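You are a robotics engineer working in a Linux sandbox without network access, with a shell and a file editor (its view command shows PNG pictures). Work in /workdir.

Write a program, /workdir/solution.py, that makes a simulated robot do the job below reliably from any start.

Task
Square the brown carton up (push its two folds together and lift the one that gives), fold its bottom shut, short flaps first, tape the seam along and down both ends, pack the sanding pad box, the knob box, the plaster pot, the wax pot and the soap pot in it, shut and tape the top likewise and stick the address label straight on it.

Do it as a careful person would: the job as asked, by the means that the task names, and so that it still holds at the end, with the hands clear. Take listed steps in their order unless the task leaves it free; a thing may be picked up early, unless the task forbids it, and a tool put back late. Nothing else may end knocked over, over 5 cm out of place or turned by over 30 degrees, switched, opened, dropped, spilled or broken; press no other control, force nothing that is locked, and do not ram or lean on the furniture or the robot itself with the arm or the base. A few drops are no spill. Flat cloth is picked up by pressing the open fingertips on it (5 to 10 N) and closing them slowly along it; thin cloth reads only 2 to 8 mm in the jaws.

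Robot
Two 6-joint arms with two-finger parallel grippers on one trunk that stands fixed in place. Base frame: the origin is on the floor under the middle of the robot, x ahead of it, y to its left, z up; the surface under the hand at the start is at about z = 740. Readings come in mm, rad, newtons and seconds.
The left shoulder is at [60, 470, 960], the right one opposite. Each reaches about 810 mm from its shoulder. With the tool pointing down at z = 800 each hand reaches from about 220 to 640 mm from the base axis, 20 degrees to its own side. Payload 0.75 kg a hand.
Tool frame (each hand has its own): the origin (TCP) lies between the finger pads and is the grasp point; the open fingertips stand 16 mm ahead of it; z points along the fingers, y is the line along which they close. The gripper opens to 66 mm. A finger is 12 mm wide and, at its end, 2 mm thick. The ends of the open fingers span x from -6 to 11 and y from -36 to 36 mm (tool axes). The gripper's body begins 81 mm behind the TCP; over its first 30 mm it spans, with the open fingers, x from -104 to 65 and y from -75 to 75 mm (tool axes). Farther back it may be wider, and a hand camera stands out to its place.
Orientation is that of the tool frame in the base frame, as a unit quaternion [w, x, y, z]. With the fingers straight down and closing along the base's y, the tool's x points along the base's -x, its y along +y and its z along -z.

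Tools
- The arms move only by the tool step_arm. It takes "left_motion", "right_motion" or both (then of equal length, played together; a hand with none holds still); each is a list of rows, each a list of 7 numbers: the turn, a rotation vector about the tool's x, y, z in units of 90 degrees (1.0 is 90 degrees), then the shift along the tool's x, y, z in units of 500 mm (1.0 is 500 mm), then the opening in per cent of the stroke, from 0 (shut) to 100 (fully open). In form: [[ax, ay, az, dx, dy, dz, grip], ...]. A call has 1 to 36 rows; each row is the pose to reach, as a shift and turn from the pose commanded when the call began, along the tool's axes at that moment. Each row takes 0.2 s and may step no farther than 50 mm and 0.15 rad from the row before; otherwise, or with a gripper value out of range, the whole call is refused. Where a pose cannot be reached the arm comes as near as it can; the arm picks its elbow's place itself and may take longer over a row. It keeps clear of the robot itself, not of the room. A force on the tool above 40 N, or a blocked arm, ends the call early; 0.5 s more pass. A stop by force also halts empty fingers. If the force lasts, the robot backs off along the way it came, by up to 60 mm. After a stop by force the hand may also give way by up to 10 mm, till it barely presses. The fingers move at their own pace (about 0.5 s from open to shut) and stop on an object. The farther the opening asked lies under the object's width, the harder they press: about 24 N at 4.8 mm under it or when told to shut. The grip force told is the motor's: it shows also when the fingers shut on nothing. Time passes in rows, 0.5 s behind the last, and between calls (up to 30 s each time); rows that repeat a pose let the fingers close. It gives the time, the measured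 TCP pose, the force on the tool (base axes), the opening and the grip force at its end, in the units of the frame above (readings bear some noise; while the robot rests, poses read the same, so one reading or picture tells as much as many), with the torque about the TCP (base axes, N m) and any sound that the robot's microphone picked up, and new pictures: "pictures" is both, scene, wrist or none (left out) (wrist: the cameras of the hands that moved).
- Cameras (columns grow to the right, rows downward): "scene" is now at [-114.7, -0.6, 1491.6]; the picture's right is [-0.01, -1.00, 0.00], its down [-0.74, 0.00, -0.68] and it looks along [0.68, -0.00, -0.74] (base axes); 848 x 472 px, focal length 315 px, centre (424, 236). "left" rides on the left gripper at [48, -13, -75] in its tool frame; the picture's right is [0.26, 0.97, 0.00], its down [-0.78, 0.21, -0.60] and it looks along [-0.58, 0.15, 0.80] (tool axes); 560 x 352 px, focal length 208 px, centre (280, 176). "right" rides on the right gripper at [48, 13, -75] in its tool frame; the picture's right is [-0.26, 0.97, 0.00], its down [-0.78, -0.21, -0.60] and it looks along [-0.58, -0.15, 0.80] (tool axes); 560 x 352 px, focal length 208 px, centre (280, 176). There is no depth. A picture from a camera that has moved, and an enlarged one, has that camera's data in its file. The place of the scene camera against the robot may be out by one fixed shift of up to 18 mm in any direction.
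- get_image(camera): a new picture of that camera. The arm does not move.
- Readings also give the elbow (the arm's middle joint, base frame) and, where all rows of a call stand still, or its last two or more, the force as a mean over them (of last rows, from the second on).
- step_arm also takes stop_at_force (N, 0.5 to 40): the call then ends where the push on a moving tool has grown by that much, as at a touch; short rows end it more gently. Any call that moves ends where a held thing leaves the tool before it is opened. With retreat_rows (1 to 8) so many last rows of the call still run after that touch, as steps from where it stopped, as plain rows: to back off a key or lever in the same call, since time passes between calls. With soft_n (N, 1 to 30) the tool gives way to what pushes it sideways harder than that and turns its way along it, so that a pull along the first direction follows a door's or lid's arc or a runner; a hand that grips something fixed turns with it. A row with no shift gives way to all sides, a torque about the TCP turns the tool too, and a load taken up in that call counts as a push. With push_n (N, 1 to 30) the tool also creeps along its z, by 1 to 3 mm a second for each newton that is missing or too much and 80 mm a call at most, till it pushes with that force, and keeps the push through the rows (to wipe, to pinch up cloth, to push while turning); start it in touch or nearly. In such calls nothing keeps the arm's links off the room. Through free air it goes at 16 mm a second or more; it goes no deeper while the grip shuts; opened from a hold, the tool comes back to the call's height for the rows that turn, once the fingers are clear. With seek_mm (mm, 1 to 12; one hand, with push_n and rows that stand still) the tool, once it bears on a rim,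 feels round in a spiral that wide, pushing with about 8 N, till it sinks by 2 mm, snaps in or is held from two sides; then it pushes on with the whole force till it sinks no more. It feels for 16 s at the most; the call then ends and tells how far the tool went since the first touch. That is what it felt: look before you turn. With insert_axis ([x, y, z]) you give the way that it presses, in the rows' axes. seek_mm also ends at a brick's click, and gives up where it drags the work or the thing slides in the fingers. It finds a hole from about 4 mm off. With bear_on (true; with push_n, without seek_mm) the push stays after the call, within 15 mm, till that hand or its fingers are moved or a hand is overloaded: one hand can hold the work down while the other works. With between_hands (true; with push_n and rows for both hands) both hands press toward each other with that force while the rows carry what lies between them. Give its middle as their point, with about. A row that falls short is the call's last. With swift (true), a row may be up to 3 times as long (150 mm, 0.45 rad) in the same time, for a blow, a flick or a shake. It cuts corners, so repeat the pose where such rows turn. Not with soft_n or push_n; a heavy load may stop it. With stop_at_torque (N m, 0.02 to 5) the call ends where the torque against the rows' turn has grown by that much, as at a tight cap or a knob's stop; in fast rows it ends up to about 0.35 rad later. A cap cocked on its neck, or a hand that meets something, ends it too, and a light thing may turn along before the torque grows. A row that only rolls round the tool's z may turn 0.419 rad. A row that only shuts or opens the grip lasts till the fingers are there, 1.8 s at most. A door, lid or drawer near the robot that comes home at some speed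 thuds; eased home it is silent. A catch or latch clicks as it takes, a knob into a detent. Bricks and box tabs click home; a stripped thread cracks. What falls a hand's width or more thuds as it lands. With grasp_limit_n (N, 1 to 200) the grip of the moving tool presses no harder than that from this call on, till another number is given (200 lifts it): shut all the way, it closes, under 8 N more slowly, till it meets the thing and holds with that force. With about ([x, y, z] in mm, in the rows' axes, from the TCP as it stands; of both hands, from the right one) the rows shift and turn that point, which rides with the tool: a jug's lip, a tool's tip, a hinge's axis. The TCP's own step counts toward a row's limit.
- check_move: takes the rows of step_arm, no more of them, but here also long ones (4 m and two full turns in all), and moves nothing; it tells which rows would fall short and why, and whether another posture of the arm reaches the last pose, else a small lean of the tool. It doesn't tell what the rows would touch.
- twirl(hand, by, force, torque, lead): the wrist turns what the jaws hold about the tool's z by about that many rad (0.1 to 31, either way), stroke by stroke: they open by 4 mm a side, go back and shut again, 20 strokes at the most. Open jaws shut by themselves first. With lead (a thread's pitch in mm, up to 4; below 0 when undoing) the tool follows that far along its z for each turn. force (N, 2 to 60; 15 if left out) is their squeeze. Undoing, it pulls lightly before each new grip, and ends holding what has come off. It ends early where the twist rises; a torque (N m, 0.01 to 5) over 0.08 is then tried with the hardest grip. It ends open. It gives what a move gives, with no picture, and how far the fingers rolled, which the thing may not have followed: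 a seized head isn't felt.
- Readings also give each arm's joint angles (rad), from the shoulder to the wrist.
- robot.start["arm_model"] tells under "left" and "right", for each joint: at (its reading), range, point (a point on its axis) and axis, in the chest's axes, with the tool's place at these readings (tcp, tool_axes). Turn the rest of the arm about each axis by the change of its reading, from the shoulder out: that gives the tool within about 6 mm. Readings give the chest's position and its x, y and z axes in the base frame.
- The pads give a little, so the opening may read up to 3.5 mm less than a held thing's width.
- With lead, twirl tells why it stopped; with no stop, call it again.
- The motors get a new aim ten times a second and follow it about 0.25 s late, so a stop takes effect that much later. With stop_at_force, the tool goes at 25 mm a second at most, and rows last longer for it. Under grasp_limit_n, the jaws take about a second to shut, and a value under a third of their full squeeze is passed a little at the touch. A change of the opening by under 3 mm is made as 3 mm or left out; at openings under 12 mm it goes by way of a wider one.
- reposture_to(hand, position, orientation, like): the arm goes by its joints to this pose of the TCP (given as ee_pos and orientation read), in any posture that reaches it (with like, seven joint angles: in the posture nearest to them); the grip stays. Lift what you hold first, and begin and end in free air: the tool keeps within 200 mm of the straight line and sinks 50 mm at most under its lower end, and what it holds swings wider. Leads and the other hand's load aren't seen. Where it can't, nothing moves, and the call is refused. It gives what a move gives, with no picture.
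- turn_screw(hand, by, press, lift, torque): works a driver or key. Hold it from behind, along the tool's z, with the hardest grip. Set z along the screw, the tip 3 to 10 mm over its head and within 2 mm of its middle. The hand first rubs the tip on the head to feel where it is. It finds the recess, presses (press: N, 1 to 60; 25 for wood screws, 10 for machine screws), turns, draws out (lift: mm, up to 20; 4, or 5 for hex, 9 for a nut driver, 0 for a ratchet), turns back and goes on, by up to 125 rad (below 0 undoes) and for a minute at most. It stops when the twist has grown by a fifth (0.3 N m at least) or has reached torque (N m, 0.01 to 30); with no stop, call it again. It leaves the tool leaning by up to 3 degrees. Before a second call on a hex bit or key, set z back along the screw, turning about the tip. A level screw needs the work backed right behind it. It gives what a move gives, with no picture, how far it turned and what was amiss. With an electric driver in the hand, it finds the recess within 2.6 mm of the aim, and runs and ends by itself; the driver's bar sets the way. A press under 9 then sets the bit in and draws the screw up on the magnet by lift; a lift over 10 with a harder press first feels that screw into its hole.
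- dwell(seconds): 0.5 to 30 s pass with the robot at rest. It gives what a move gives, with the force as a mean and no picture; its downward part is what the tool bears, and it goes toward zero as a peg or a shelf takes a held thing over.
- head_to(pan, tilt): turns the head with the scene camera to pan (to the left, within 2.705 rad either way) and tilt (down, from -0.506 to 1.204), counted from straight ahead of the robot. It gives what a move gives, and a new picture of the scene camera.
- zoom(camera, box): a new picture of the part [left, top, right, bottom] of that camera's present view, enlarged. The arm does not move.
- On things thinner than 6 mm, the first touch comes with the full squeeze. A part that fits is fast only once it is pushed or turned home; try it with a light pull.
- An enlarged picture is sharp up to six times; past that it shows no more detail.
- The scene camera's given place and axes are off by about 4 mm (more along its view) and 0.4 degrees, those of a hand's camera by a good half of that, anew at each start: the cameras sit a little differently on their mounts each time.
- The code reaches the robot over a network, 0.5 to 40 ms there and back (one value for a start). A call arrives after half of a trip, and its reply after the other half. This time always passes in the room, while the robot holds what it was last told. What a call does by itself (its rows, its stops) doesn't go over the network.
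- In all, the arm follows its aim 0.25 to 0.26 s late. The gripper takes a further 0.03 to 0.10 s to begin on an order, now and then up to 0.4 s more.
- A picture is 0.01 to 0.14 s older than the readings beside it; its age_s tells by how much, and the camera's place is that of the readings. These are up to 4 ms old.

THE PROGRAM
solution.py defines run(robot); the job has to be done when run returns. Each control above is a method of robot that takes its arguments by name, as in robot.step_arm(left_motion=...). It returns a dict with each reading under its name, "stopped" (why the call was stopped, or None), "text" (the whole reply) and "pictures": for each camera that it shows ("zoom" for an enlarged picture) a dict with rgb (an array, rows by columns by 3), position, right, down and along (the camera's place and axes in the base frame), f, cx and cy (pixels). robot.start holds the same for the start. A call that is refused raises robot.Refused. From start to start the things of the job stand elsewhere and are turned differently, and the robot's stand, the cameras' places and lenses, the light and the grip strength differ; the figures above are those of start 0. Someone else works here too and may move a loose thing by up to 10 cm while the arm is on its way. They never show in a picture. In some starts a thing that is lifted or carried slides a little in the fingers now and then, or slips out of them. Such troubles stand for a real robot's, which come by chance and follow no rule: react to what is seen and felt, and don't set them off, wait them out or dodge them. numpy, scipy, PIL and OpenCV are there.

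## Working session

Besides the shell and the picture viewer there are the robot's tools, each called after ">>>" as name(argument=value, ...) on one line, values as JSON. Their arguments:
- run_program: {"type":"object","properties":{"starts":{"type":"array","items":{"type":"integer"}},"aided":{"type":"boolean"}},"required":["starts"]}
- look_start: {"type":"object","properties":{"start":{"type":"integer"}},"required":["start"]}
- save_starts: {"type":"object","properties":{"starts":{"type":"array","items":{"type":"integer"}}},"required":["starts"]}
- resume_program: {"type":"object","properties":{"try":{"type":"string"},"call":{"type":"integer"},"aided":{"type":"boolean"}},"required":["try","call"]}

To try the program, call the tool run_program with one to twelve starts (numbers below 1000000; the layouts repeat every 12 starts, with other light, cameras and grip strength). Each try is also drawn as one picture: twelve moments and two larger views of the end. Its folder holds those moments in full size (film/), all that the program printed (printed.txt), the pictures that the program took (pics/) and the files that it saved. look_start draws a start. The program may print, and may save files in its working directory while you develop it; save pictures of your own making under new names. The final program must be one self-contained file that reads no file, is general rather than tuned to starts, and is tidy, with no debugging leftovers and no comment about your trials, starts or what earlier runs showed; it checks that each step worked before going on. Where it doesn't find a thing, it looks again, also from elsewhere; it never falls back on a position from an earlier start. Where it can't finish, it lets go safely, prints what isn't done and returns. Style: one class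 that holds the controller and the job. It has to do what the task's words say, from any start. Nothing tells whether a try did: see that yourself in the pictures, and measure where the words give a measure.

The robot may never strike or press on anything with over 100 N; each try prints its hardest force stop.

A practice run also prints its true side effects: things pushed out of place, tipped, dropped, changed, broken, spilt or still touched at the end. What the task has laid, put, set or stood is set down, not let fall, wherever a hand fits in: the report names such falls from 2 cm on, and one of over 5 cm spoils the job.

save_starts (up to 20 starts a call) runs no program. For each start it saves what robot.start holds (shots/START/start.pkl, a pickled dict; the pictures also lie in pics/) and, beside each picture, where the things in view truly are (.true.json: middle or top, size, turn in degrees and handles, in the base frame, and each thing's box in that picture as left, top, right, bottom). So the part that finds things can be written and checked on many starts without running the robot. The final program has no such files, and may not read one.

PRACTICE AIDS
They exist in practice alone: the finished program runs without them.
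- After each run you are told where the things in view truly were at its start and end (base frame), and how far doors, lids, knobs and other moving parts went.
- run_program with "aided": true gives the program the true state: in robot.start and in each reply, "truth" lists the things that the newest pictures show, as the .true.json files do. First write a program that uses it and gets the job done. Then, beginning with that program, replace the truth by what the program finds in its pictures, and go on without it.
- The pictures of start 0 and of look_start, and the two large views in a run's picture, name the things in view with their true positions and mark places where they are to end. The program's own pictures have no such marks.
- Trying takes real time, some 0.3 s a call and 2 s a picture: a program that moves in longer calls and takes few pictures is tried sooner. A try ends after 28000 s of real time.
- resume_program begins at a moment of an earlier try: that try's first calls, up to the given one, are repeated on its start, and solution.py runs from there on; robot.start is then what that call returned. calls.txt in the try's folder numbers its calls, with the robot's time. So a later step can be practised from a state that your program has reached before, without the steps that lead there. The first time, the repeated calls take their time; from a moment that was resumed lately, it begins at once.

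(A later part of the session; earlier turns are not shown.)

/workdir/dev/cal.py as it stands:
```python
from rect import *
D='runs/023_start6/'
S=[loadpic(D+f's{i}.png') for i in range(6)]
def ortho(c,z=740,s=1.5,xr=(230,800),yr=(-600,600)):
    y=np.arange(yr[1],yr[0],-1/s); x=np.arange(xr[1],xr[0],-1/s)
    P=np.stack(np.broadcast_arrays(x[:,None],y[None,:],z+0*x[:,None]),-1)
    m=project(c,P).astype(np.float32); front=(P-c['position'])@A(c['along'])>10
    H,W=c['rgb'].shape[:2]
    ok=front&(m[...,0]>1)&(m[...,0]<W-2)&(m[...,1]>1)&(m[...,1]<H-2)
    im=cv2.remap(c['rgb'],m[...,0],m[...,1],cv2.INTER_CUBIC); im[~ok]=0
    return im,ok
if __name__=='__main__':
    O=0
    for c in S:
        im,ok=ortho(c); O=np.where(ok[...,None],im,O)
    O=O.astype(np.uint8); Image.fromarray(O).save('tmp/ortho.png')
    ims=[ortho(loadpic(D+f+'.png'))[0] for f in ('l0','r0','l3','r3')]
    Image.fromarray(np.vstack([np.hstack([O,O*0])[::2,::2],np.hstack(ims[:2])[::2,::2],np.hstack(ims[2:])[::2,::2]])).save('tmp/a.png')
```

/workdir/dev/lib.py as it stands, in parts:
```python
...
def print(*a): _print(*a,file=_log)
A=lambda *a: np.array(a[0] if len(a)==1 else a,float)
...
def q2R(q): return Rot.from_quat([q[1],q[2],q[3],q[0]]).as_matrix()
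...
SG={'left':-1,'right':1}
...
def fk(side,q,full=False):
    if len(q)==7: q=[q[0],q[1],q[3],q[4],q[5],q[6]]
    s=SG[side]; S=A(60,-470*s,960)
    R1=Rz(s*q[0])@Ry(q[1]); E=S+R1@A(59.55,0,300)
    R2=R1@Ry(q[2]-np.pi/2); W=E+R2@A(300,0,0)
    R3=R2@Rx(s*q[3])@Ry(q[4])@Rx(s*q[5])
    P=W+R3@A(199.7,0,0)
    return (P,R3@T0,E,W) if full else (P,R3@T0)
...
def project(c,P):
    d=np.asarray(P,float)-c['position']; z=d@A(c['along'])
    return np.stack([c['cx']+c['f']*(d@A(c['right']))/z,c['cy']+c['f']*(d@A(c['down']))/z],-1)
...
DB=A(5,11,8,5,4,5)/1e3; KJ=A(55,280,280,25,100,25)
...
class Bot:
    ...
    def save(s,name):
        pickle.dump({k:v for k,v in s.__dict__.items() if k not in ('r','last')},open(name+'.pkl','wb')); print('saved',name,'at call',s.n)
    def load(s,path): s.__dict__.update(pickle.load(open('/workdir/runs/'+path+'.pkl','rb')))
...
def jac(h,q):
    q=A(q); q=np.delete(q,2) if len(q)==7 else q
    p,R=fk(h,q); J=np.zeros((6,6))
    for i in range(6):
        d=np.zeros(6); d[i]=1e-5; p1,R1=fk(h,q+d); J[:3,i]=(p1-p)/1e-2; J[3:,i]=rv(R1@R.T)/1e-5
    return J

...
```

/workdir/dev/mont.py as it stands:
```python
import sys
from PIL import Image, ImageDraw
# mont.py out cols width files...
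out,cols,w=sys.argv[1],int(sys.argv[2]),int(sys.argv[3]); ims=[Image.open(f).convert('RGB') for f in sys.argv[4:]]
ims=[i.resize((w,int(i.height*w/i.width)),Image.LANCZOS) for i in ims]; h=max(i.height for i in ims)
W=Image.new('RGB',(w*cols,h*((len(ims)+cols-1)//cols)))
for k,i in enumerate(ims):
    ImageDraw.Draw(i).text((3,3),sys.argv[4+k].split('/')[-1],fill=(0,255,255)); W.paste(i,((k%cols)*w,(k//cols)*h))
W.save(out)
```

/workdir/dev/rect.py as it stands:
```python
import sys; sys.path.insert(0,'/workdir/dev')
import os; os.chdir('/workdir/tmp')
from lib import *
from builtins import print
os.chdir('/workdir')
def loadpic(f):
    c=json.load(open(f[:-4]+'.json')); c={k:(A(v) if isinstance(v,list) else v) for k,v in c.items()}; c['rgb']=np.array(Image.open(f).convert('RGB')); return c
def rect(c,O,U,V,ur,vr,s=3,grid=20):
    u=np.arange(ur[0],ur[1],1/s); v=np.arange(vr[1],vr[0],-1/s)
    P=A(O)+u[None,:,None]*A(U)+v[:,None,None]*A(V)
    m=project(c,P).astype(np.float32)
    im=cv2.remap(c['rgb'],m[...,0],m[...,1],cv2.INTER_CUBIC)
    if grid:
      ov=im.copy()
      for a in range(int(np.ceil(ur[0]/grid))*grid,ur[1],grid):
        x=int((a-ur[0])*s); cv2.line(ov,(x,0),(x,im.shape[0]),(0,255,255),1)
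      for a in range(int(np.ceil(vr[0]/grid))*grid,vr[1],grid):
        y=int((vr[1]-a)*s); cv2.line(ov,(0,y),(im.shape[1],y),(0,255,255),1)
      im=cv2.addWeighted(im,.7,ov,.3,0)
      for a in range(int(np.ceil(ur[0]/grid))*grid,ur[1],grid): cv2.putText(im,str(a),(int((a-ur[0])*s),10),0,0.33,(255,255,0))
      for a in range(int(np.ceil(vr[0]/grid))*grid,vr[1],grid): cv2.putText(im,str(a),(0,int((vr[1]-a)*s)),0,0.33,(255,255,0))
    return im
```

View /workdir/tmp/a.png

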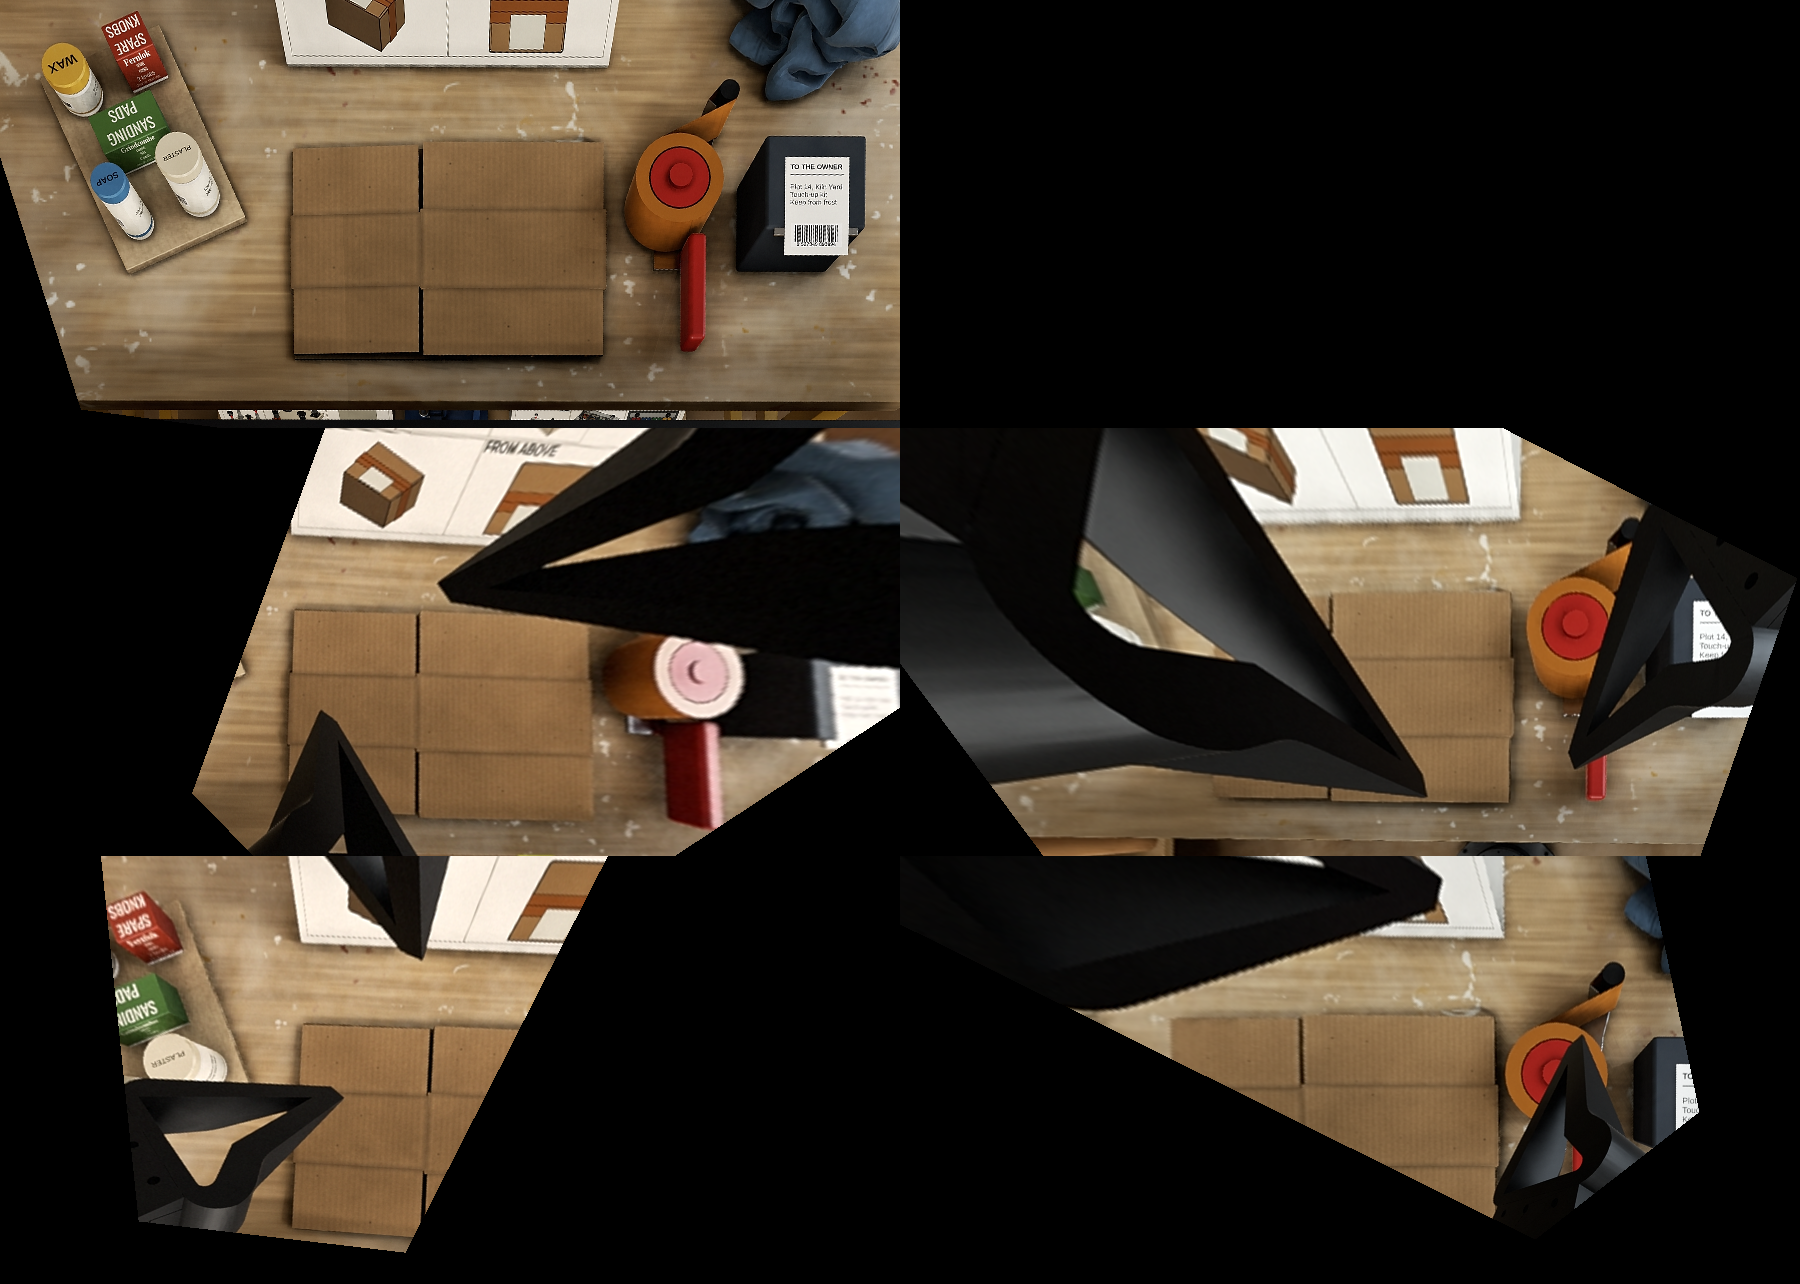

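```bash
cd /workdir && cat > dev/cal2.py <<'E'
from cal import *
from scipy.optimize import least_squares
s=1.0; xr=(230,800); yr=(-600,600)
yy=np.arange(yr[1],yr[0],-1/s); xx=np.arange(xr[1],xr[0],-1/s)
XX,YY=np.meshgrid(xx,yy,indexing='ij')
# carton-corner based scene offset (refined in the joint fit)
OFF=A(0,0,0)
for c in S: c['position']=c['position']+OFF
def zmap(dx=0,dy=0):
    Zm=np.full(XX.shape,740.); car=(abs(XX-435-dx)<135)&(abs(YY+5-dy)<205)
    Zm[car]=np.where(YY[car]>30+dy,748+(200+dy-YY[car])/170*6,754)
    return Zm,car
def orth(c,Zm,blur=0):
    P=np.stack([XX,YY,Zm],-1); m=project(c,P).astype(np.float32); dep=(P-c['position'])@A(c['along'])
    H,W=c['rgb'].shape[:2]; ok=(dep>10)&(m[...,0]>1)&(m[...,0]<W-2)&(m[...,1]>1)&(m[...,1]<H-2)
    g=cv2.remap(c['rgb'],m[...,0],m[...,1],cv2.INTER_CUBIC)
    return g,ok,m
def hp(g):
    g=np.log(g.astype(np.float32).mean(-1)+25); return cv2.GaussianBlur(g,(0,0),1.0)-cv2.GaussianBlur(g,(0,0),5)
def ref(off):
    Zm,car=zmap(); O=0; OK=False
    for c in S:
        c=dict(c,position=c['position']+off); g,ok,_=orth(c,Zm); O=np.where(ok[...,None],g,O); OK=OK|ok
    bad=((YY>235)&(XX>390)&(YY<600))|((XX>700))|((YY<-215)&(YY>-400)&(XX>290)&(XX<720))|((YY<-360)&(XX>390)&(XX<640))|(XX<255)|((YY<-350)&(XX>640))
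    return O.astype(np.uint8),OK&~bad,Zm,car
def moved(c,x):
    Q=Rot.from_rotvec(x[3:]/300).as_matrix()
    return dict(c,position=c['position']+x[:3],right=Q@c['right'],down=Q@c['down'],along=Q@c['along'])
def match(c,Oh,OK,Zm,r,w=16,thr=.55):
    g,ok,m=orth(c,Zm); ok&=(g.astype(int)[...,0]-g[...,2]>-5)&(g.max(-1)>45)|(cv2.erode((g.max(-1)<=45).astype(np.uint8),np.ones((9,9)))==0)&ok&False
    ok=cv2.morphologyEx(ok.astype(np.uint8),cv2.MORPH_CLOSE,np.ones((7,7)))>0
    ok=cv2.erode(ok.astype(np.uint8),np.ones((2*w+5,2*w+5)))>0
    OKe=cv2.erode(OK.astype(np.uint8),np.ones((w,w)))>0
    gh=hp(g); out=[]
    for i in range(w+r,XX.shape[0]-w-r,12):
        for j in range(w+r,XX.shape[1]-w-r,12):
            if not(ok[i,j] and OKe[i,j]): continue
            T=gh[i-w:i+w+1,j-w:j+w+1]
            R=cv2.matchTemplate(Oh[i-w-r:i+w+r+1,j-w-r:j+w+r+1],T,cv2.TM_CCOEFF_NORMED)
            a,b=np.unravel_index(R.argmax(),R.shape)
            if R[a,b]<thr or min(a,b)<1 or max(a,b)>2*r-1: continue
            ca=2*R[a,b]-R[a-1,b]-R[a+1,b]; cb=2*R[a,b]-R[a,b-1]-R[a,b+1]
            if min(ca,cb)<.03: continue
            da=(R[a+1,b]-R[a-1,b])/2/ca; db=(R[a,b+1]-R[a,b-1])/2/cb
            I,J=i+a-r,j+b-r
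            out.append([*m[i,j],xx[I]-da/s,yy[J]-db/s,Zm[I,J]])
    return A(out) if out else np.zeros((0,5))
def locate(c0,Oh,OK,Zm):
    x=np.zeros(6)
    for r,fs in ((35,3),(10,1),(5,.5)):
        M=match(moved(c0,x),Oh,OK,Zm,r)
        if len(M)<8: return None
        f=lambda x:(project(moved(c0,x),M[:,2:])-M[:,:2]).ravel()
        for k in (4,2,1): x=least_squares(lambda x:np.r_[f(x),x/40],x,loss='cauchy',f_scale=fs*k).x
    e=np.linalg.norm(f(x).reshape(-1,2),axis=1); good=e<1
    return x,M[good],len(M),np.median(e)
if __name__=='__main__':
    off=A(-12,-6,3)
    O,OK,Zm,car=ref(off); Oh=hp(O)
    v=O.copy(); v[~OK]//=2; v[cv2.Canny(car.astype(np.uint8)*255,50,100)>0]=(0,255,0); Image.fromarray(v).save('tmp/a.png')
    res={}
    for h in 'lr':
        for n in range(26):
            c=loadpic(D+f'{h}{n}.png'); r=locate(c,Oh,OK,Zm)
            if r is None: print(h,n,'none'); continue
            x,M,N,e=r; res[h,n]=(x,M); print(h,n,x[:3],np.degrees(x[3:]/300),len(M),N,round(e,2),(c['q']*57.3).round())
    pickle.dump(res,open('tmp/cal.pkl','wb'))
E
cd dev && time python cal2.py
```

```text
l 0 [ 5.3 -3.3 14.4] [-1.2 -3.1  1.7] 500 520 0.19 [ 49.  19.  86. -25.  65. -71.]
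l 1 [ 2.8 -7.8  2.8] [-0.4 -4.2  2.9] 342 365 0.22 [52. 14. 85. -9. 81. 62.]
l 2 [ 3.7 -3.9  8.8] [-0.6  2.3 -0.6] 410 433 0.35 [  27.    8.  113. -116.  -12.  -49.]
l 3 [ 6.5 -6.6  8.3] [ 1.3 -1.1  3.1] 231 258 0.39 [30. 25. 84. 29. 50. 69.]
l 4 none
l 5 [ 4.1 -5.9  4.5] [ 4.2 -1.6  3.3] 296 319 0.26 [ 30.  25.  76.  35. 101.  31.]
l 6 [9.9 0.  3.4] [ 1.7 -2.1  3.1] 139 142 0.21 [24. 12. 96.  9. 78. 32.]
l 7 [ 5.2  8.5 12.8] [ 2.5 -1.2  3.1] 191 194 0.15 [  9.   1. 112.  13.  65. -72.]
l 8 [12.  -0.4 15. ] [ 1.1 -2.9  2.9] 456 482 0.2 [  34.   33.   61.   -6.   83. -104.]
l 9 none
l 10 [12.7  2.5 14.2] [ 1.8 -1.9  3.1] 360 378 0.22 [  27.   28.   70.    6.   76. -115.]
l 11 [10.8 -1.1  8.2] [1.7 1.4 1.9] 346 384 0.2 [ 21.  17. 107.  64.  38.  64.]
l 12 [11.   1.8 12.4] [ 0.5 -2.1  2.6] 313 357 0.37 [  31.   17.   97.    2.   53. -142.]
l 13 [ 5.8  0.2 16. ] [-1.6 -1.5  0.9] 381 397 0.15 [ 38.  -9. 127. -28.  30. -89.]
l 14 [ 3.3 -0.1 11.5] [ 2.8 -2.3  3.7] 253 269 0.17 [ 23.   4.  97.  10.  85. -29.]
l 15 [12.7  4.9 13.9] [ 2.  -2.4  2.8] 317 319 0.24 [ 20.  35.  68.  -2.  76. -94.]
l 16 [11.   2.2 15.8] [ 0.8 -3.1  2.3] 401 420 0.15 [ 25.  15.  88. -15.  70. -78.]
l 17 [13.5 -0.5  3.7] [ 2.2 -0.2  3.7] 411 446 0.34 [ 25.  35.  55.  33.  85. 134.]
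l 18 [ 9.5  2.3 17.7] [-0.8 -1.3  1.6] 379 391 0.17 [  25.   -5.  114.   -2.   31. -134.]
l 19 [16.4  1.   6.9] [ 1.2 -1.7  3.1] 287 341 0.33 [ 25.  34.  63.   9.  76. 156.]
l 20 [11.6  0.5 10.5] [ 1.6 -1.8  3.4] 378 430 0.25 [ 35.  35.  60.   9.  83. -96.]
l 21 [ 6.7  7.7 14.5] [ 1.9 -1.4  3.1] 245 253 0.15 [ 15.  -1. 109.  12.  63. -90.]
l 22 [14.3 -2.6 12. ] [ 0.6 -3.4  2.5] 327 349 0.19 [  34.   48.   39.  -20.   95. -118.]
l 23 [ 7.6  2.3 12.4] [-0.1 -0.3  1.7] 475 492 0.23 [ 37.   1. 128.  48.  13. 152.]
l 24 [11.  -1.  15.8] [ 0.  -3.   2.1] 503 515 0.19 [ 35.  28.  73. -17.  68. -90.]
l 25 [ 4.1 -2.9  7.6] [ 0.5 -3.   2.8] 367 383 0.23 [ 41.  20.  93.  -3.  66. -21.]
r 0 [6.4 0.3 8.3] [ 0.9 -0.4  0.3] 334 356 0.19 [ 27.   3. 112.  23.  75.   2.]
r 1 [13.4 -7.4  9.4] [-1.1 -0.6 -0.2] 414 426 0.22 [ 18.  11. 124. -87. -23. -58.]
r 2 [10.6 -5.1 10.7] [-0.1  0.3  0.7] 370 378 0.17 [ 25.  23.  83.   4.  72. -78.]
r 3 [ 7.8 -5.7  8.3] [-1.4  0.4 -0.3] 320 326 0.16 [ 38.  12. 114. 114. -41. 136.]
r 4 [ 7.2 -7.  10.7] [-1.3 -0.6 -0.7] 325 341 0.12 [   7.  -19.  149.  -61.  -20. -102.]
r 5 [11.3 -3.2  9.7] [-0.6  0.6  0.7] 407 412 0.23 [ 37.  30.  73. -14.  69. -63.]
r 6 [14.  -1.3  8.8] [-0.7  0.2  0.7] 109 115 0.34 [  40.   22.   91.  -21.   70. -146.]
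r 7 [8.3 3.8 8.7] [-0.4 -1.4 -0. ] 306 335 0.27 [ 32.  12. 107.  32.  34.  49.]
r 8 [10.5  0.6 13.1] [ 0.7 -1.1 -0.1] 396 411 0.21 [10. 14. 99. 41. 89. 30.]
r 9 [ 9.1  0.6 12.7] [ 0.5 -1.1 -0. ] 438 447 0.19 [12. 17. 96. 39. 74. 18.]
r 10 [ 4.7 -4.1 11.1] [-0.   0.   0.4] 225 233 0.13 [ 15.   9.  95.  -3.  71. -62.]
r 11 [20.1 -2.1  7.3] [ 0.2 -0.2  0.8] 288 299 0.22 [ 21.  35.  71.  17.  74. 154.]
r 12 [7.9 0.4 6.7] [ 1.  -0.7  0.4] 329 372 0.31 [  8.  -2. 113.  26.  76.   2.]
r 13 [14.2  2.5 13.4] [-1.1  0.   0.8] 300 331 0.43 [  39.   42.   40.  -18.   99. -143.]
r 14 [13.4  1.9 16.6] [-0.7 -1.1  0.1] 263 272 0.19 [10. 12. 96. 37. 56. 72.]
r 15 [ 4.3 -2.6  6. ] [-0.8  0.7  0.2] 505 508 0.12 [ 61.  -1. 116. -34.  73. -33.]
r 16 [10.2 -6.6 10.4] [-0.4 -0.2  0.4] 353 357 0.23 [  21.   13.  102.   18.   59. -118.]
r 17 [16.6 -9.2 12.1] [-0.5 -1.  -0.1] 345 354 0.18 [ -5.  11. 117.  62.  52.  98.]
r 18 [7.2 0.2 8.9] [ 0.9 -1.   0.1] 510 515 0.19 [ 26.   1. 114.  45.  72.  11.]
r 19 [ 7.8  1.2 10.2] [ 0.2 -1.2 -0.1] 339 345 0.2 [ 17.  16. 104.  42.  55.   9.]
r 20 [14.1 -0.1 10.7] [ 1.2 -0.4  0.7] 159 162 0.29 [35. 36. 60.  2. 82. 97.]
r 21 [ 3.6 -3.   8. ] [-0.4  0.5  0.3] 465 475 0.13 [ 38.  -6. 122. -24.  60. -33.]
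r 22 [ 8.8 -4.9 11.9] [-0.4  0.5  0.6] 355 362 0.16 [ 29.   6. 103.  -9.  70. -87.]
r 23 [ 7.1 -0.9 10.2] [ 0.6 -0.6  0.7] 523 532 0.29 [ 30.  28.  65.  30.  87. -28.]
r 24 [16.2 -7.7 12.4] [-0.3 -1.  -0. ] 419 425 0.17 [ -7.   4. 115.  54.  60.  99.]
r 25 [ 9.8  1.8 11.7] [ 0.6 -0.2  0.7] 410 428 0.3 [28. 39. 55. 18. 97.  3.]
real	0m40.618s
user	0m40.100s
sys	0m1.302s
```

View /workdir/tmp/a.png

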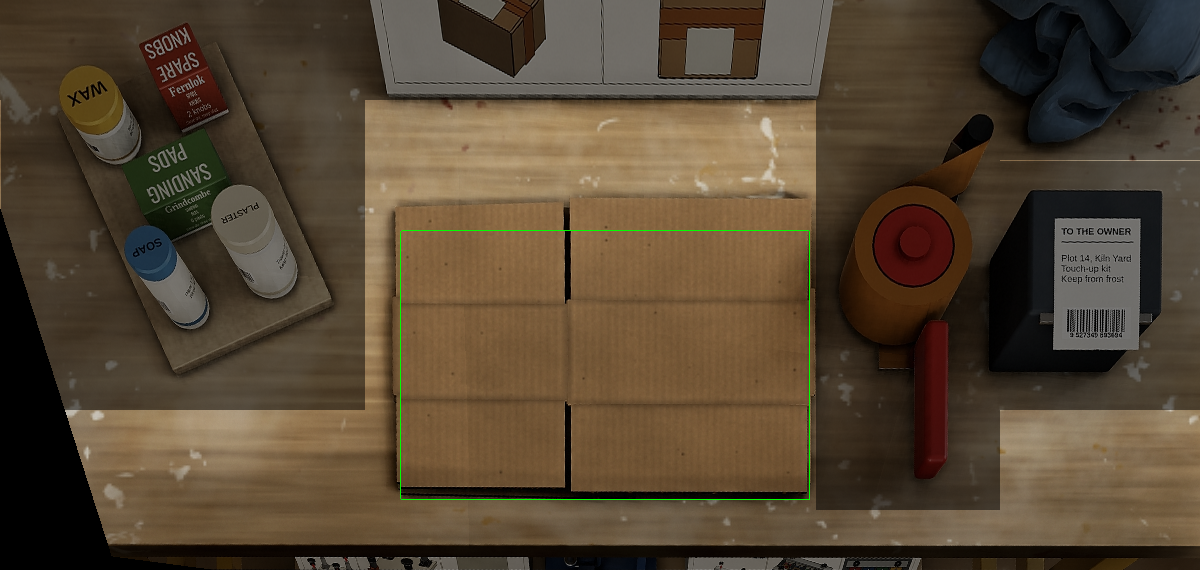

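```bash
cd /workdir && cat > dev/cal3.py <<'E'
from cal2 import *
import sys
if len(sys.argv)>1:
    off=A(eval(sys.argv[1]))
    O,OK,Zm,car=ref(off); Oh=hp(O)
    v=O.copy(); v[~OK]//=2; v[cv2.Canny(car.astype(np.uint8)*255,50,100)>0]=(0,255,0); Image.fromarray(v).save('tmp/a.png')
    res={}
    for h in 'lr':
        for n in range(26):
            c=loadpic(D+f'{h}{n}.png'); r=locate(c,Oh,OK,Zm)
            if r is not None: res[h,n]=(r[0],r[1])
    pickle.dump((off,res),open('tmp/cal.pkl','wb'))
off,res=pickle.load(open('tmp/cal.pkl','rb'))
sp=S[0]['position']+off
rng=np.random.default_rng(0)
V=[]
def gtorque(h,q):
    # crude gravity load: masses at elbow-wrist middle, wrist, hand
    def U(q):
        P,R,E,W=fk(h,q,True); return 9.81*(0.5*(E[2]+960)/2+0.6*(E[2]+W[2])/2+0.3*W[2]+0.7*(W[2]+R[2,2]*90))/1000
    return A([-(U(q+1e-5*np.eye(6)[i])-U(q))/1e-5 for i in range(6)])
for (h,n),(x,M) in res.items():
    c=loadpic(D+f'{h}{n}.png'); H='left' if h=='l' else 'right'
    M=M[rng.permutation(len(M))[:80]]
    V.append(dict(h=H,n=n,c=c,M=M,J=jac(H,c['q']),g=gtorque(H,c['q']),x=x))
def model(p,use):
    out=[]
    sc=p[:3]; Qs=Rot.from_rotvec(p[3:6]/1000).as_matrix()
    for v in V:
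        a=p[6:].reshape(2,-1)[0 if v['h']=='left' else 1]; c=v['c']
        dq=(a[:6]+a[12:18]*c['dir']*use[0]+a[18:24]*v['g']*use[1]+a[24:30]*np.sign(v['g'])*use[2]+use[3]*a[30:36]*(c['q']-A(.4,.3,1.6,0,1,0)))/1000
        # exact
        P0,R0=fk(v['h'],c['q']); P1,R1=fk(v['h'],c['q']+dq); Q=R1@R0.T
        Rt=Q@q2R(c['o']); Qm=Rot.from_rotvec(Rt@a[9:12]/1000).as_matrix()
        cc=dict(c,position=c['p']+(P1-P0)+Q@(c['position']-c['p'])+Rt@a[6:9],**{k:Qm@Q@c[k] for k in ('right','down','along')})
        d=(v['M'][:,2:]-sp)@Qs.T; o=sp+sc; W=o+d*((v['M'][:,4]-o[2])/d[:,2])[:,None]
        out.append((project(cc,W)-v['M'][:,:2]).ravel())
    return out
sig=np.r_[[15]*3,[7]*3,np.tile(np.r_[[40]*6,[2]*3,[4]*3,[20]*6,[10,10,10,50,50,50],[20]*6,[10]*6],2)]
for use in ((0,0,0,0),(1,0,0,0),(0,1,0,0),(0,0,1,0),(1,1,0,0),(1,1,1,0),(1,1,1,1)):
    r=least_squares(lambda p:np.r_[np.concatenate(model(p,use)),p/sig*3],np.zeros(len(sig)),loss='soft_l1',max_nfev=12)
    e=model(r.x,use); print(use,'rms px',round(float(np.sqrt(np.mean(np.concatenate(e)**2))),2),'scene',r.x[:3]+off,r.x[3:6])
    for a in r.x[6:].reshape(2,-1): print('   off',a[:6],'cam',a[6:12],*[f'{n}{a[12+6*i:18+6*i]}' for i,n in enumerate(('dir','flex','sgn','gain')) if use[i]])
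E
cd dev && time python cal3.py "(-20,-8,-4)"
```

```text
(0, 0, 0, 0) rms px 0.28 scene [-5.5 -1.8  4.6] [ -4.2  15.7 -10.3]
   off [ 24.4   2.1  -6.5 -42.8 -28.9  94.3] cam [ 1.9  0.7 -2.4  1.2  0.3 16.6]
   off [-12.6  -5.9   7.4  11.4  -1.4 -27.9] cam [ 1.4  3.9 -2.7 -4.8  1.   7.4]
(1, 0, 0, 0) rms px 0.27 scene [-5.5 -1.8  4.7] [ -4.4  15.8 -10.6]
   off [ 24.5   1.6  -6.2 -42.6 -29.1  60.6] cam [  1.4  -0.9  -2.2   1.4   0.4 -17.2] dir[ 0.   0.   0.  -0.2 -0.3 -0.4]
   off [-13.1  -6.2   7.8  11.5  -1.4 -21.5] cam [ 1.5  3.6 -2.7 -4.7  1.   0.7] dir[-0.1  0.1 -0.  -0.1 -0.  -0. ]
(0, 1, 0, 0) rms px 0.27 scene [-5.2 -1.9  4.7] [ -4.2  15.7 -10.7]
   off [ 24.4   6.2  -9.  -43.  -28.7  82.5] cam [ 1.8  0.3 -2.5  1.5  0.1  5.1] flex[ 0.  -0.4  0.2 -0.4 -2.2 -0. ]
   off [-13.2  -5.    5.4  11.   -1.4  -9.8] cam [  1.7   3.   -2.8  -4.6   0.9 -10.8] flex[ 0.  -0.   0.4 -1.8 -0.5  0. ]
(0, 0, 1, 0) rms px 0.28 scene [-5.7 -1.8  4.7] [ -4.4  15.7 -10.1]
   off [ 24.5   0.5  -3.5 -43.4 -29.5  75.3] cam [ 1.6 -0.2 -2.3  1.6  0.2 -3.1] sgn[ 0.  -0.1 -1.2 -0.1 -0.3 -0. ]
   off [-12.4  -3.8   4.9  11.1  -1.4 -14.3] cam [ 1.6  3.3 -2.8 -4.7  1.  -6.2] sgn[-0.  -1.7  2.2 -0.4  0.   0. ]
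(1, 1, 0, 0) rms px 0.26 scene [-5.  -1.9  4.6] [ -4.3  15.7 -11. ]
   off [ 24.8   6.6 -11.  -43.1 -29.   73.9] cam [ 1.7 -0.3 -2.5  1.4  0.  -4. ] dir[-0.1 -0.1 -0.3 -0.2 -0.5 -0.5] flex[-0.  -0.5  0.7 -1.6 -2.9  0. ]
   off [-13.6  -4.7   5.9  11.1  -1.4 -20.5] cam [ 1.6  3.6 -2.8 -4.5  0.7 -0.3] dir[-0.1  0.1 -0.1 -0.2  0.   0. ] flex[ 0.  -0.1  0.3 -2.3 -0.2  0. ]
(1, 1, 1, 0) rms px 0.26 scene [-5.1 -1.9  4.5] [ -4.3  15.7 -11. ]
   off [ 24.9   4.5  -7.3 -43.  -29.   70.4] cam [ 1.7 -0.4 -2.4  1.4 -0.  -7.5] dir[-0.1  0.1 -0.1 -0.2 -0.4 -0.5] flex[-0.  -0.5  0.7 -0.9 -2.7  0. ] sgn[ 0.   2.2 -3.8 -0.1 -0.  -0. ]
   off [-13.6  -3.2   3.6  11.2  -1.4 -24.1] cam [ 1.5  3.7 -2.9 -4.5  0.7  3.3] dir[-0.1  0.2 -0.1 -0.2 -0.   0. ] flex[-0.  -0.1  0.5 -0.7  0.  -0. ] sgn[ 0.  -1.6  1.8 -0.5 -0.1  0. ]
(1, 1, 1, 1) rms px 0.27 scene [-6.  -3.1  5.7] [-3.  15.6 -7.7]
   off [ 20.5  -2.2  -1.2 -42.4 -27.6  38.9] cam [  1.2  -1.8  -2.3   1.5   0.3 -37.2] dir[-0.1  0.   0.4 -0.1  0.2  0.3] flex[ 0.   0.4 -0.3 -0.9  0.7 -0. ] sgn[ 0.  -2.  -1.2  0.  -0.2 -0. ] gain[ 4.3  2.6  2.6 -0.7  1.4 -0.4]
   off [-11.2  -0.5  -0.6  11.2  -1.5 -11.1] cam [ 1.7  3.2 -3.  -4.4  1.1 -9.6] dir[-0.1  0.3 -0.  -0.1  0.   0. ] flex[-0.  -0.3  1.3 -2.9 -0.3  0. ] sgn[ 0.  -0.5 -0.5 -0.4 -0.1  0. ] gain[-1.5  0.1  0.9 -0.6 -0.2  0.1]
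real	1m17.499s
user	1m32.515s
sys	0m1.104s
```

```bash
cd /workdir
cat > dev/t2.py <<'E'
from rect import *
rec=[json.loads(l) for l in open('runs/023_start6/rec.jsonl')]
def gtorque(h,q):
    def U(q):
        P,R,E,W=fk(h,q,True); return 9.81*(0.5*(E[2]+960)/2+0.6*(E[2]+W[2])/2+0.3*W[2]+0.7*(W[2]+R[2,2]*90))/1000
    return A([-(U(q+1e-5*np.eye(6)[i])-U(q))/1e-5 for i in range(6)])
for h in SG:
    E=[];Dd=[];G=[]
    for r in rec:
        r=r[h]; qc=A(r['qd'])+A(r['bias'])+DB*A(r['dir']); E.append((A(r['q'])-qc)*1e3); Dd.append(r['dir']); G.append(gtorque(h,A(r['q'])))
    E,Dd,G=A(E),A(Dd),A(G)
    for j in range(6):
        M=np.c_[np.ones(len(E)),Dd[:,j],G[:,j]]; x=np.linalg.lstsq(M,E[:,j],rcond=None)[0]
        print(h,j,'const,dir,g',x,'res',(E[:,j]-M@x).std().round(1),'raw',(E[:,j]*Dd[:,j])[:22].round())
E
cd dev; python t2.py; head -c 1500 ../runs/023_start6/calls.txt
```

```text
left 0 const,dir,g [ 0.4 -4.4  0. ] res 2.1 raw [-3.  0. -2. -6. -6. -4. -3. -3. -6. -6. -5. -7. -6. -6.  0. -0.  0. -5. -6. -6. -7. -6.]
left 1 const,dir,g [-14.9 -10.2   3.7] res 2.5 raw [ -6.   0. -20. -18. -15.  -3.  -1.  -1. -12. -10.  -4. -20. -12. -12.  -2. -28. -22. -17. -16.  -1.  -2.  -8.]
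left 2 const,dir,g [-13.2  -4.9   2.4] res 5.5 raw [ -1.  -5.  -6.  -5.  -8. -13.  -6.  -4. -15. -11.  -7. -17.  -7.  -6.  -4. -21.   2.  -7. -11.  -6.  -6.  -3.]
left 3 const,dir,g [-6.8 -0.9  0.1] res 5.9 raw [ -0.   4. -14.  10.  12. -21. -15. -15.  -3.  -3.   7.   3.  -4.  -4.   6.  -2. -11. -10. -16.   7.   5.  10.]
left 4 const,dir,g [3.4 0.1 4.9] res 4.6 raw [ -4. -10.  -2.  -4.  -4.   5.   1.   2.  -2.  -2.  -5.  -9.   1.   1.   5.  -5.   4.   2.   1.   1.   1.   2.]
left 5 const,dir,g [ 2.  -7.1  0. ] res 5.1 raw [  1. -10.  -6.  -6.  -8.   9.  -3.  -3.  -4.  -4.  -5.   1.  -8.  -8. -11.  -7.  -0.  -3.   3. -15.  -9.  -5.]
right 0 const,dir,g [-2.6 -3.4  0. ] res 2.8 raw [  4.  -4.  -5.  -6.  -7.  -7.  -3.  -7.  -5.  -2.  -4.  -4.  -6.  -4.  -0.  -7. -12.  -9.  -5.   3.   2.  -7.]
right 1 const,dir,g [-2.7 -9.4  0.8] res 3.3 raw [-15.  -5.  -7.  -8.  -9. -16. -10.  -7. -12.  -6. -12. -11. -15. -11.  -6.  -6. -10.  -9. -11. -10. -10.  -6.]
right 2 const,dir,g [ 5.1 -4.8 -0. ] res 5.2 raw [  8.  -9.  -6. -13. -10.  -1.  -4.  -2.  -1.   1. -17.  -2.  -8.  -1. -12. -14. -14. -18. -17.  -1.   3.  -8.]
right 3 const,dir,g [12.1 -0.6 -9.9] res 6.4 raw [-24.   9.   0.  11.  11.  13.  16.   3.   2. -14.   8. -10.   5.  23.   7. -16. -24.  16.  12.  16.  17. -13.]
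right 4 const,dir,g [  0.6  -3.5 -14.7] res 5.3 raw [  3.   4.   9.  -3.  -2.  -9.  -4. -11.  -8. -15.  -7.  -4.  -3.  -2.  -0.  -2.   2.  -3.  -7.  -0.  -0.  -3.]
right 5 const,dir,g [-7.3 -7.1  0. ] res 8.9 raw [  9.  -8. -14.   1.   7. -13.  -7.  -5. -26.  -7.  -9.  -8.  -9. -32.   4.   6.   2. -21. -12.   4.   9.  -5.]
1 6.6 s step_arm
2 6.6 s zoom
3 6.8 s zoom
4 7.1 s zoom
5 7.3 s zoom
6 7.6 s zoom
7 7.8 s zoom
8 13.0 s step_arm
9 13.0 s get_image
10 13.1 s get_image
11 20.6 s step_arm
12 20.6 s get_image
13 20.7 s get_image
14 28.7 s step_arm
15 31.8 s step_arm
16 31.9 s get_image
17 32.0 s get_image
18 40.0 s step_arm
19 47.9 s step_arm
20 50.7 s step_arm
21 50.7 s get_image
22 50.8 s get_image
23 58.8 s step_arm
24 64.2 s step_arm
25 64.2 s get_image
26 64.4 s get_image
27 69.6 s step_arm
28 69.6 s get_image
29 69.7 s get_image
30 74.5 s step_arm
31 74.5 s get_image
32 74.7 s get_image
33 82.5 s step_arm
34 85.8 s step_arm
35 85.8 s get_image
36 86.0 s get_image
37 89.4 s step_arm
38 89.4 s get_image
39 89.5 s get_image
40 91.3 s step_arm
41 91.3 s get_image
42 91.4 s get_image
43 96.8 s step_arm
44 96.9 s get_image
45 97.0 s get_image
46 104.9 s step_arm
47 109.0 s step_arm
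48 109.1 s get_image
49 109.2 s get_image
50 117.0 s step_arm
51 120.8 s step_arm
52 120.8 s get_image
53 120.9 s get_image
54 128.7 s step_arm
55 129.4 s step_arm
56 129.4 s get_image
57 129.6 s get_image
58 137.5 s step_arm
59 143.6 s step_arm
60 143.6 s get_image
61 143.8 s get_image
62 151.6 s step_arm
63 155.7 s step_arm
64 155.7 s get_image
65 155.8 s get_image
66 160.9 s step_arm
67 160.9 s get_image
68 161.0 s get_image
69 168.8 s step_arm
70 173.1 s step_arm
71 173.2 s get_image
72 173.3 s get_image
73 181.1 s step_arm
74 187.8 s step_arm
75 187.8 s get_image
76 187.9 s get_image
77 195.8 s step_arm
78 203.
```

```bash
cd /workdir && ls shots/0 shots/0/pics; python - <<'E'
import json,glob,pickle
import numpy as np
for i in range(12):
    T={}
    for f in glob.glob(f'shots/{i}/pics/*.true.json'):
        d=json.load(open(f))
        for t in (d if isinstance(d,list) else d.get('things',d.values())): T[t['name']]=t
    s=pickle.load(open(f'shots/{i}/start.pkl','rb')); c=s['pictures']['scene']
    g=lambda n:(tuple(int(x) for x in T[n]['centre'][:2])+(int(T[n]['yaw']),)) if n in T else None
    print(i,T['brown carton']['foot_top_z'][0],'f',c['f'],s['head pan, tilt'],'car',g('brown carton'),'gun',[g(n) for n in T if 'tape' in n],'lab',g('address label'),*[g(n) for n in ('sanding pad box','knob box','plaster pot','wax pot','soap pot')])
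print(list(T)); print([k for k in s])
E
```

```text
shots/0:
pics
start.pkl

shots/0/pics:
000_left.json
000_left.png
000_left.true.json
000_right.json
000_right.png
000_right.true.json
000_scene.json
000_scene.png
000_scene.true.json
0 740.0 f 314.6 [-0.007, 0.827] car (427, 73, -74) gun [] lab (449, -447, -85) (494, 369, 124) (591, 381, 124) (442, 284, 124) (544, 453, 124) (394, 357, 124)
1 740.0 f 347.4 [-0.223, 0.967] car (484, 84, -88) gun [] lab (457, -440, -95) (564, 388, 111) (662, 378, 111) (495, 316, 111) (632, 458, 111) (464, 398, 111)
2 740.0 f 389.2 [0.098, 0.944] car (419, 116, -86) gun [(421, -292, 3)] lab (473, -455, -82) (608, 378, 176) (659, 462, 176) (644, 285, 176) (573, 468, 176) (557, 291, 176)
3 740.0 f 295.2 [-0.134, 0.677] car (434, 100, -78) gun [] lab (471, -442, -92) (501, 392, -116) (441, 470, -116) (600, 391, -116) (403, 393, -116) (562, 313, -116)
4 740.0 f 294.6 [0.183, 0.904] car (429, 63, -96) gun [] lab (494, -502, -94) (489, 376, -14) (425, 301, -14) (469, 473, -14) (508, 280, -14) (554, 452, -14)Traceback (most recent call last):
  File "<stdin>", line 10, in <module>
KeyError: 'brown carton'
```

```bash
cd /workdir && python - <<'E'
import json,glob,pickle
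import numpy as np
for i in range(5,12):
    T={}
    for f in glob.glob(f'shots/{i}/pics/*.true.json'):
        d=json.load(open(f))
        for t in (d if isinstance(d,list) else d.get('things',d.values())): T[t['name']]=t
    s=pickle.load(open(f'shots/{i}/start.pkl','rb')); c=s['pictures']['scene']
    g=lambda n:(tuple(int(x) for x in T[n]['centre'][:2])+(int(T[n]['yaw']),)) if n in T else None
    print(i,'f',c['f'],s['head pan, tilt'],'car',g('brown carton'),'gun',[g(n) for n in T if 'tape' in n],'lab',g('address label'),*[g(n) for n in ('sanding pad box','knob box','plaster pot','wax pot','soap pot')])
print(list(T)); print([k for k in s])
E
python dev/mont.py tmp/m.png 3 640 shots/{0,1,2,3,4,5,6,7,8,9,10,11}/pics/000_scene.png
```

```text
5 f 390.0 [-0.077, 0.838] car None gun [(453, -270, -4)] lab (358, -443, -93) (463, 427, 1) (420, 338, 1) (419, 516, 1) (506, 340, 1) (506, 518, 1)
6 f 380.9 [-0.131, 0.855] car (435, 80, -90) gun [] lab (439, -445, -90) (567, 392, 114) (665, 388, 114) (502, 317, 114) (630, 466, 114) (467, 396, 114)
7 f 329.8 [0.052, 0.867] car (471, 67, -107) gun [] lab (448, -448, -84) (400, 382, -179) (442, 471, -179) (443, 293, -179) (356, 470, -179) (356, 292, -179)
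8 f 348.9 [0.075, 0.693] car None gun [] lab (406, -450, -83) (569, 364, 84) (652, 312, 84) (475, 332, 84) (661, 397, 84) (484, 418, 84)
9 f 379.6 [-0.019, 0.974] car (398, 42, -83) gun [] lab (330, -505, -90) (431, 379, -166) (453, 474, -166) (493, 301, -166) (370, 454, -166) (409, 281, -166)
10 f 311.8 [0.031, 1.129] car (435, 114, -97) gun [] lab (370, -449, -99) (390, 419, -172) (422, 512, -172) (444, 335, -172) (337, 500, -172) (358, 323, -172)
11 f 359.6 [0.084, 0.791] car (453, 77, -96) gun [] lab (414, -449, -93) (461, 391, 32) (470, 293, 32) (378, 446, 32) (543, 338, 32) (452, 491, 32)
['brown carton', 'sanding pad box', 'brown carton inside', 'knob box', 'plaster pot', 'wax pot', 'soap pot', 'address label', 'brown carton back bottom flap', 'brown carton front bottom flap', 'brown carton left bottom flap', 'brown carton back wall', 'brown carton left wall', 'brown carton back top flap', 'brown carton front top flap', 'brown carton left top flap']
['stopped', 'text', 't', 'left_ee_pos', 'left_orientation', 'left_ft_force', 'left_moment', 'left_grip_width', 'left_gripper_force', 'left_joint angles', 'left_elbow', 'right_ee_pos', 'right_orientation', 'right_ft_force', 'right_moment', 'right_grip_width', 'right_gripper_force', 'right_joint angles', 'right_elbow', 'chest position', 'chest axes', 'head pan, tilt', 'pictures', 'arm_model']
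```

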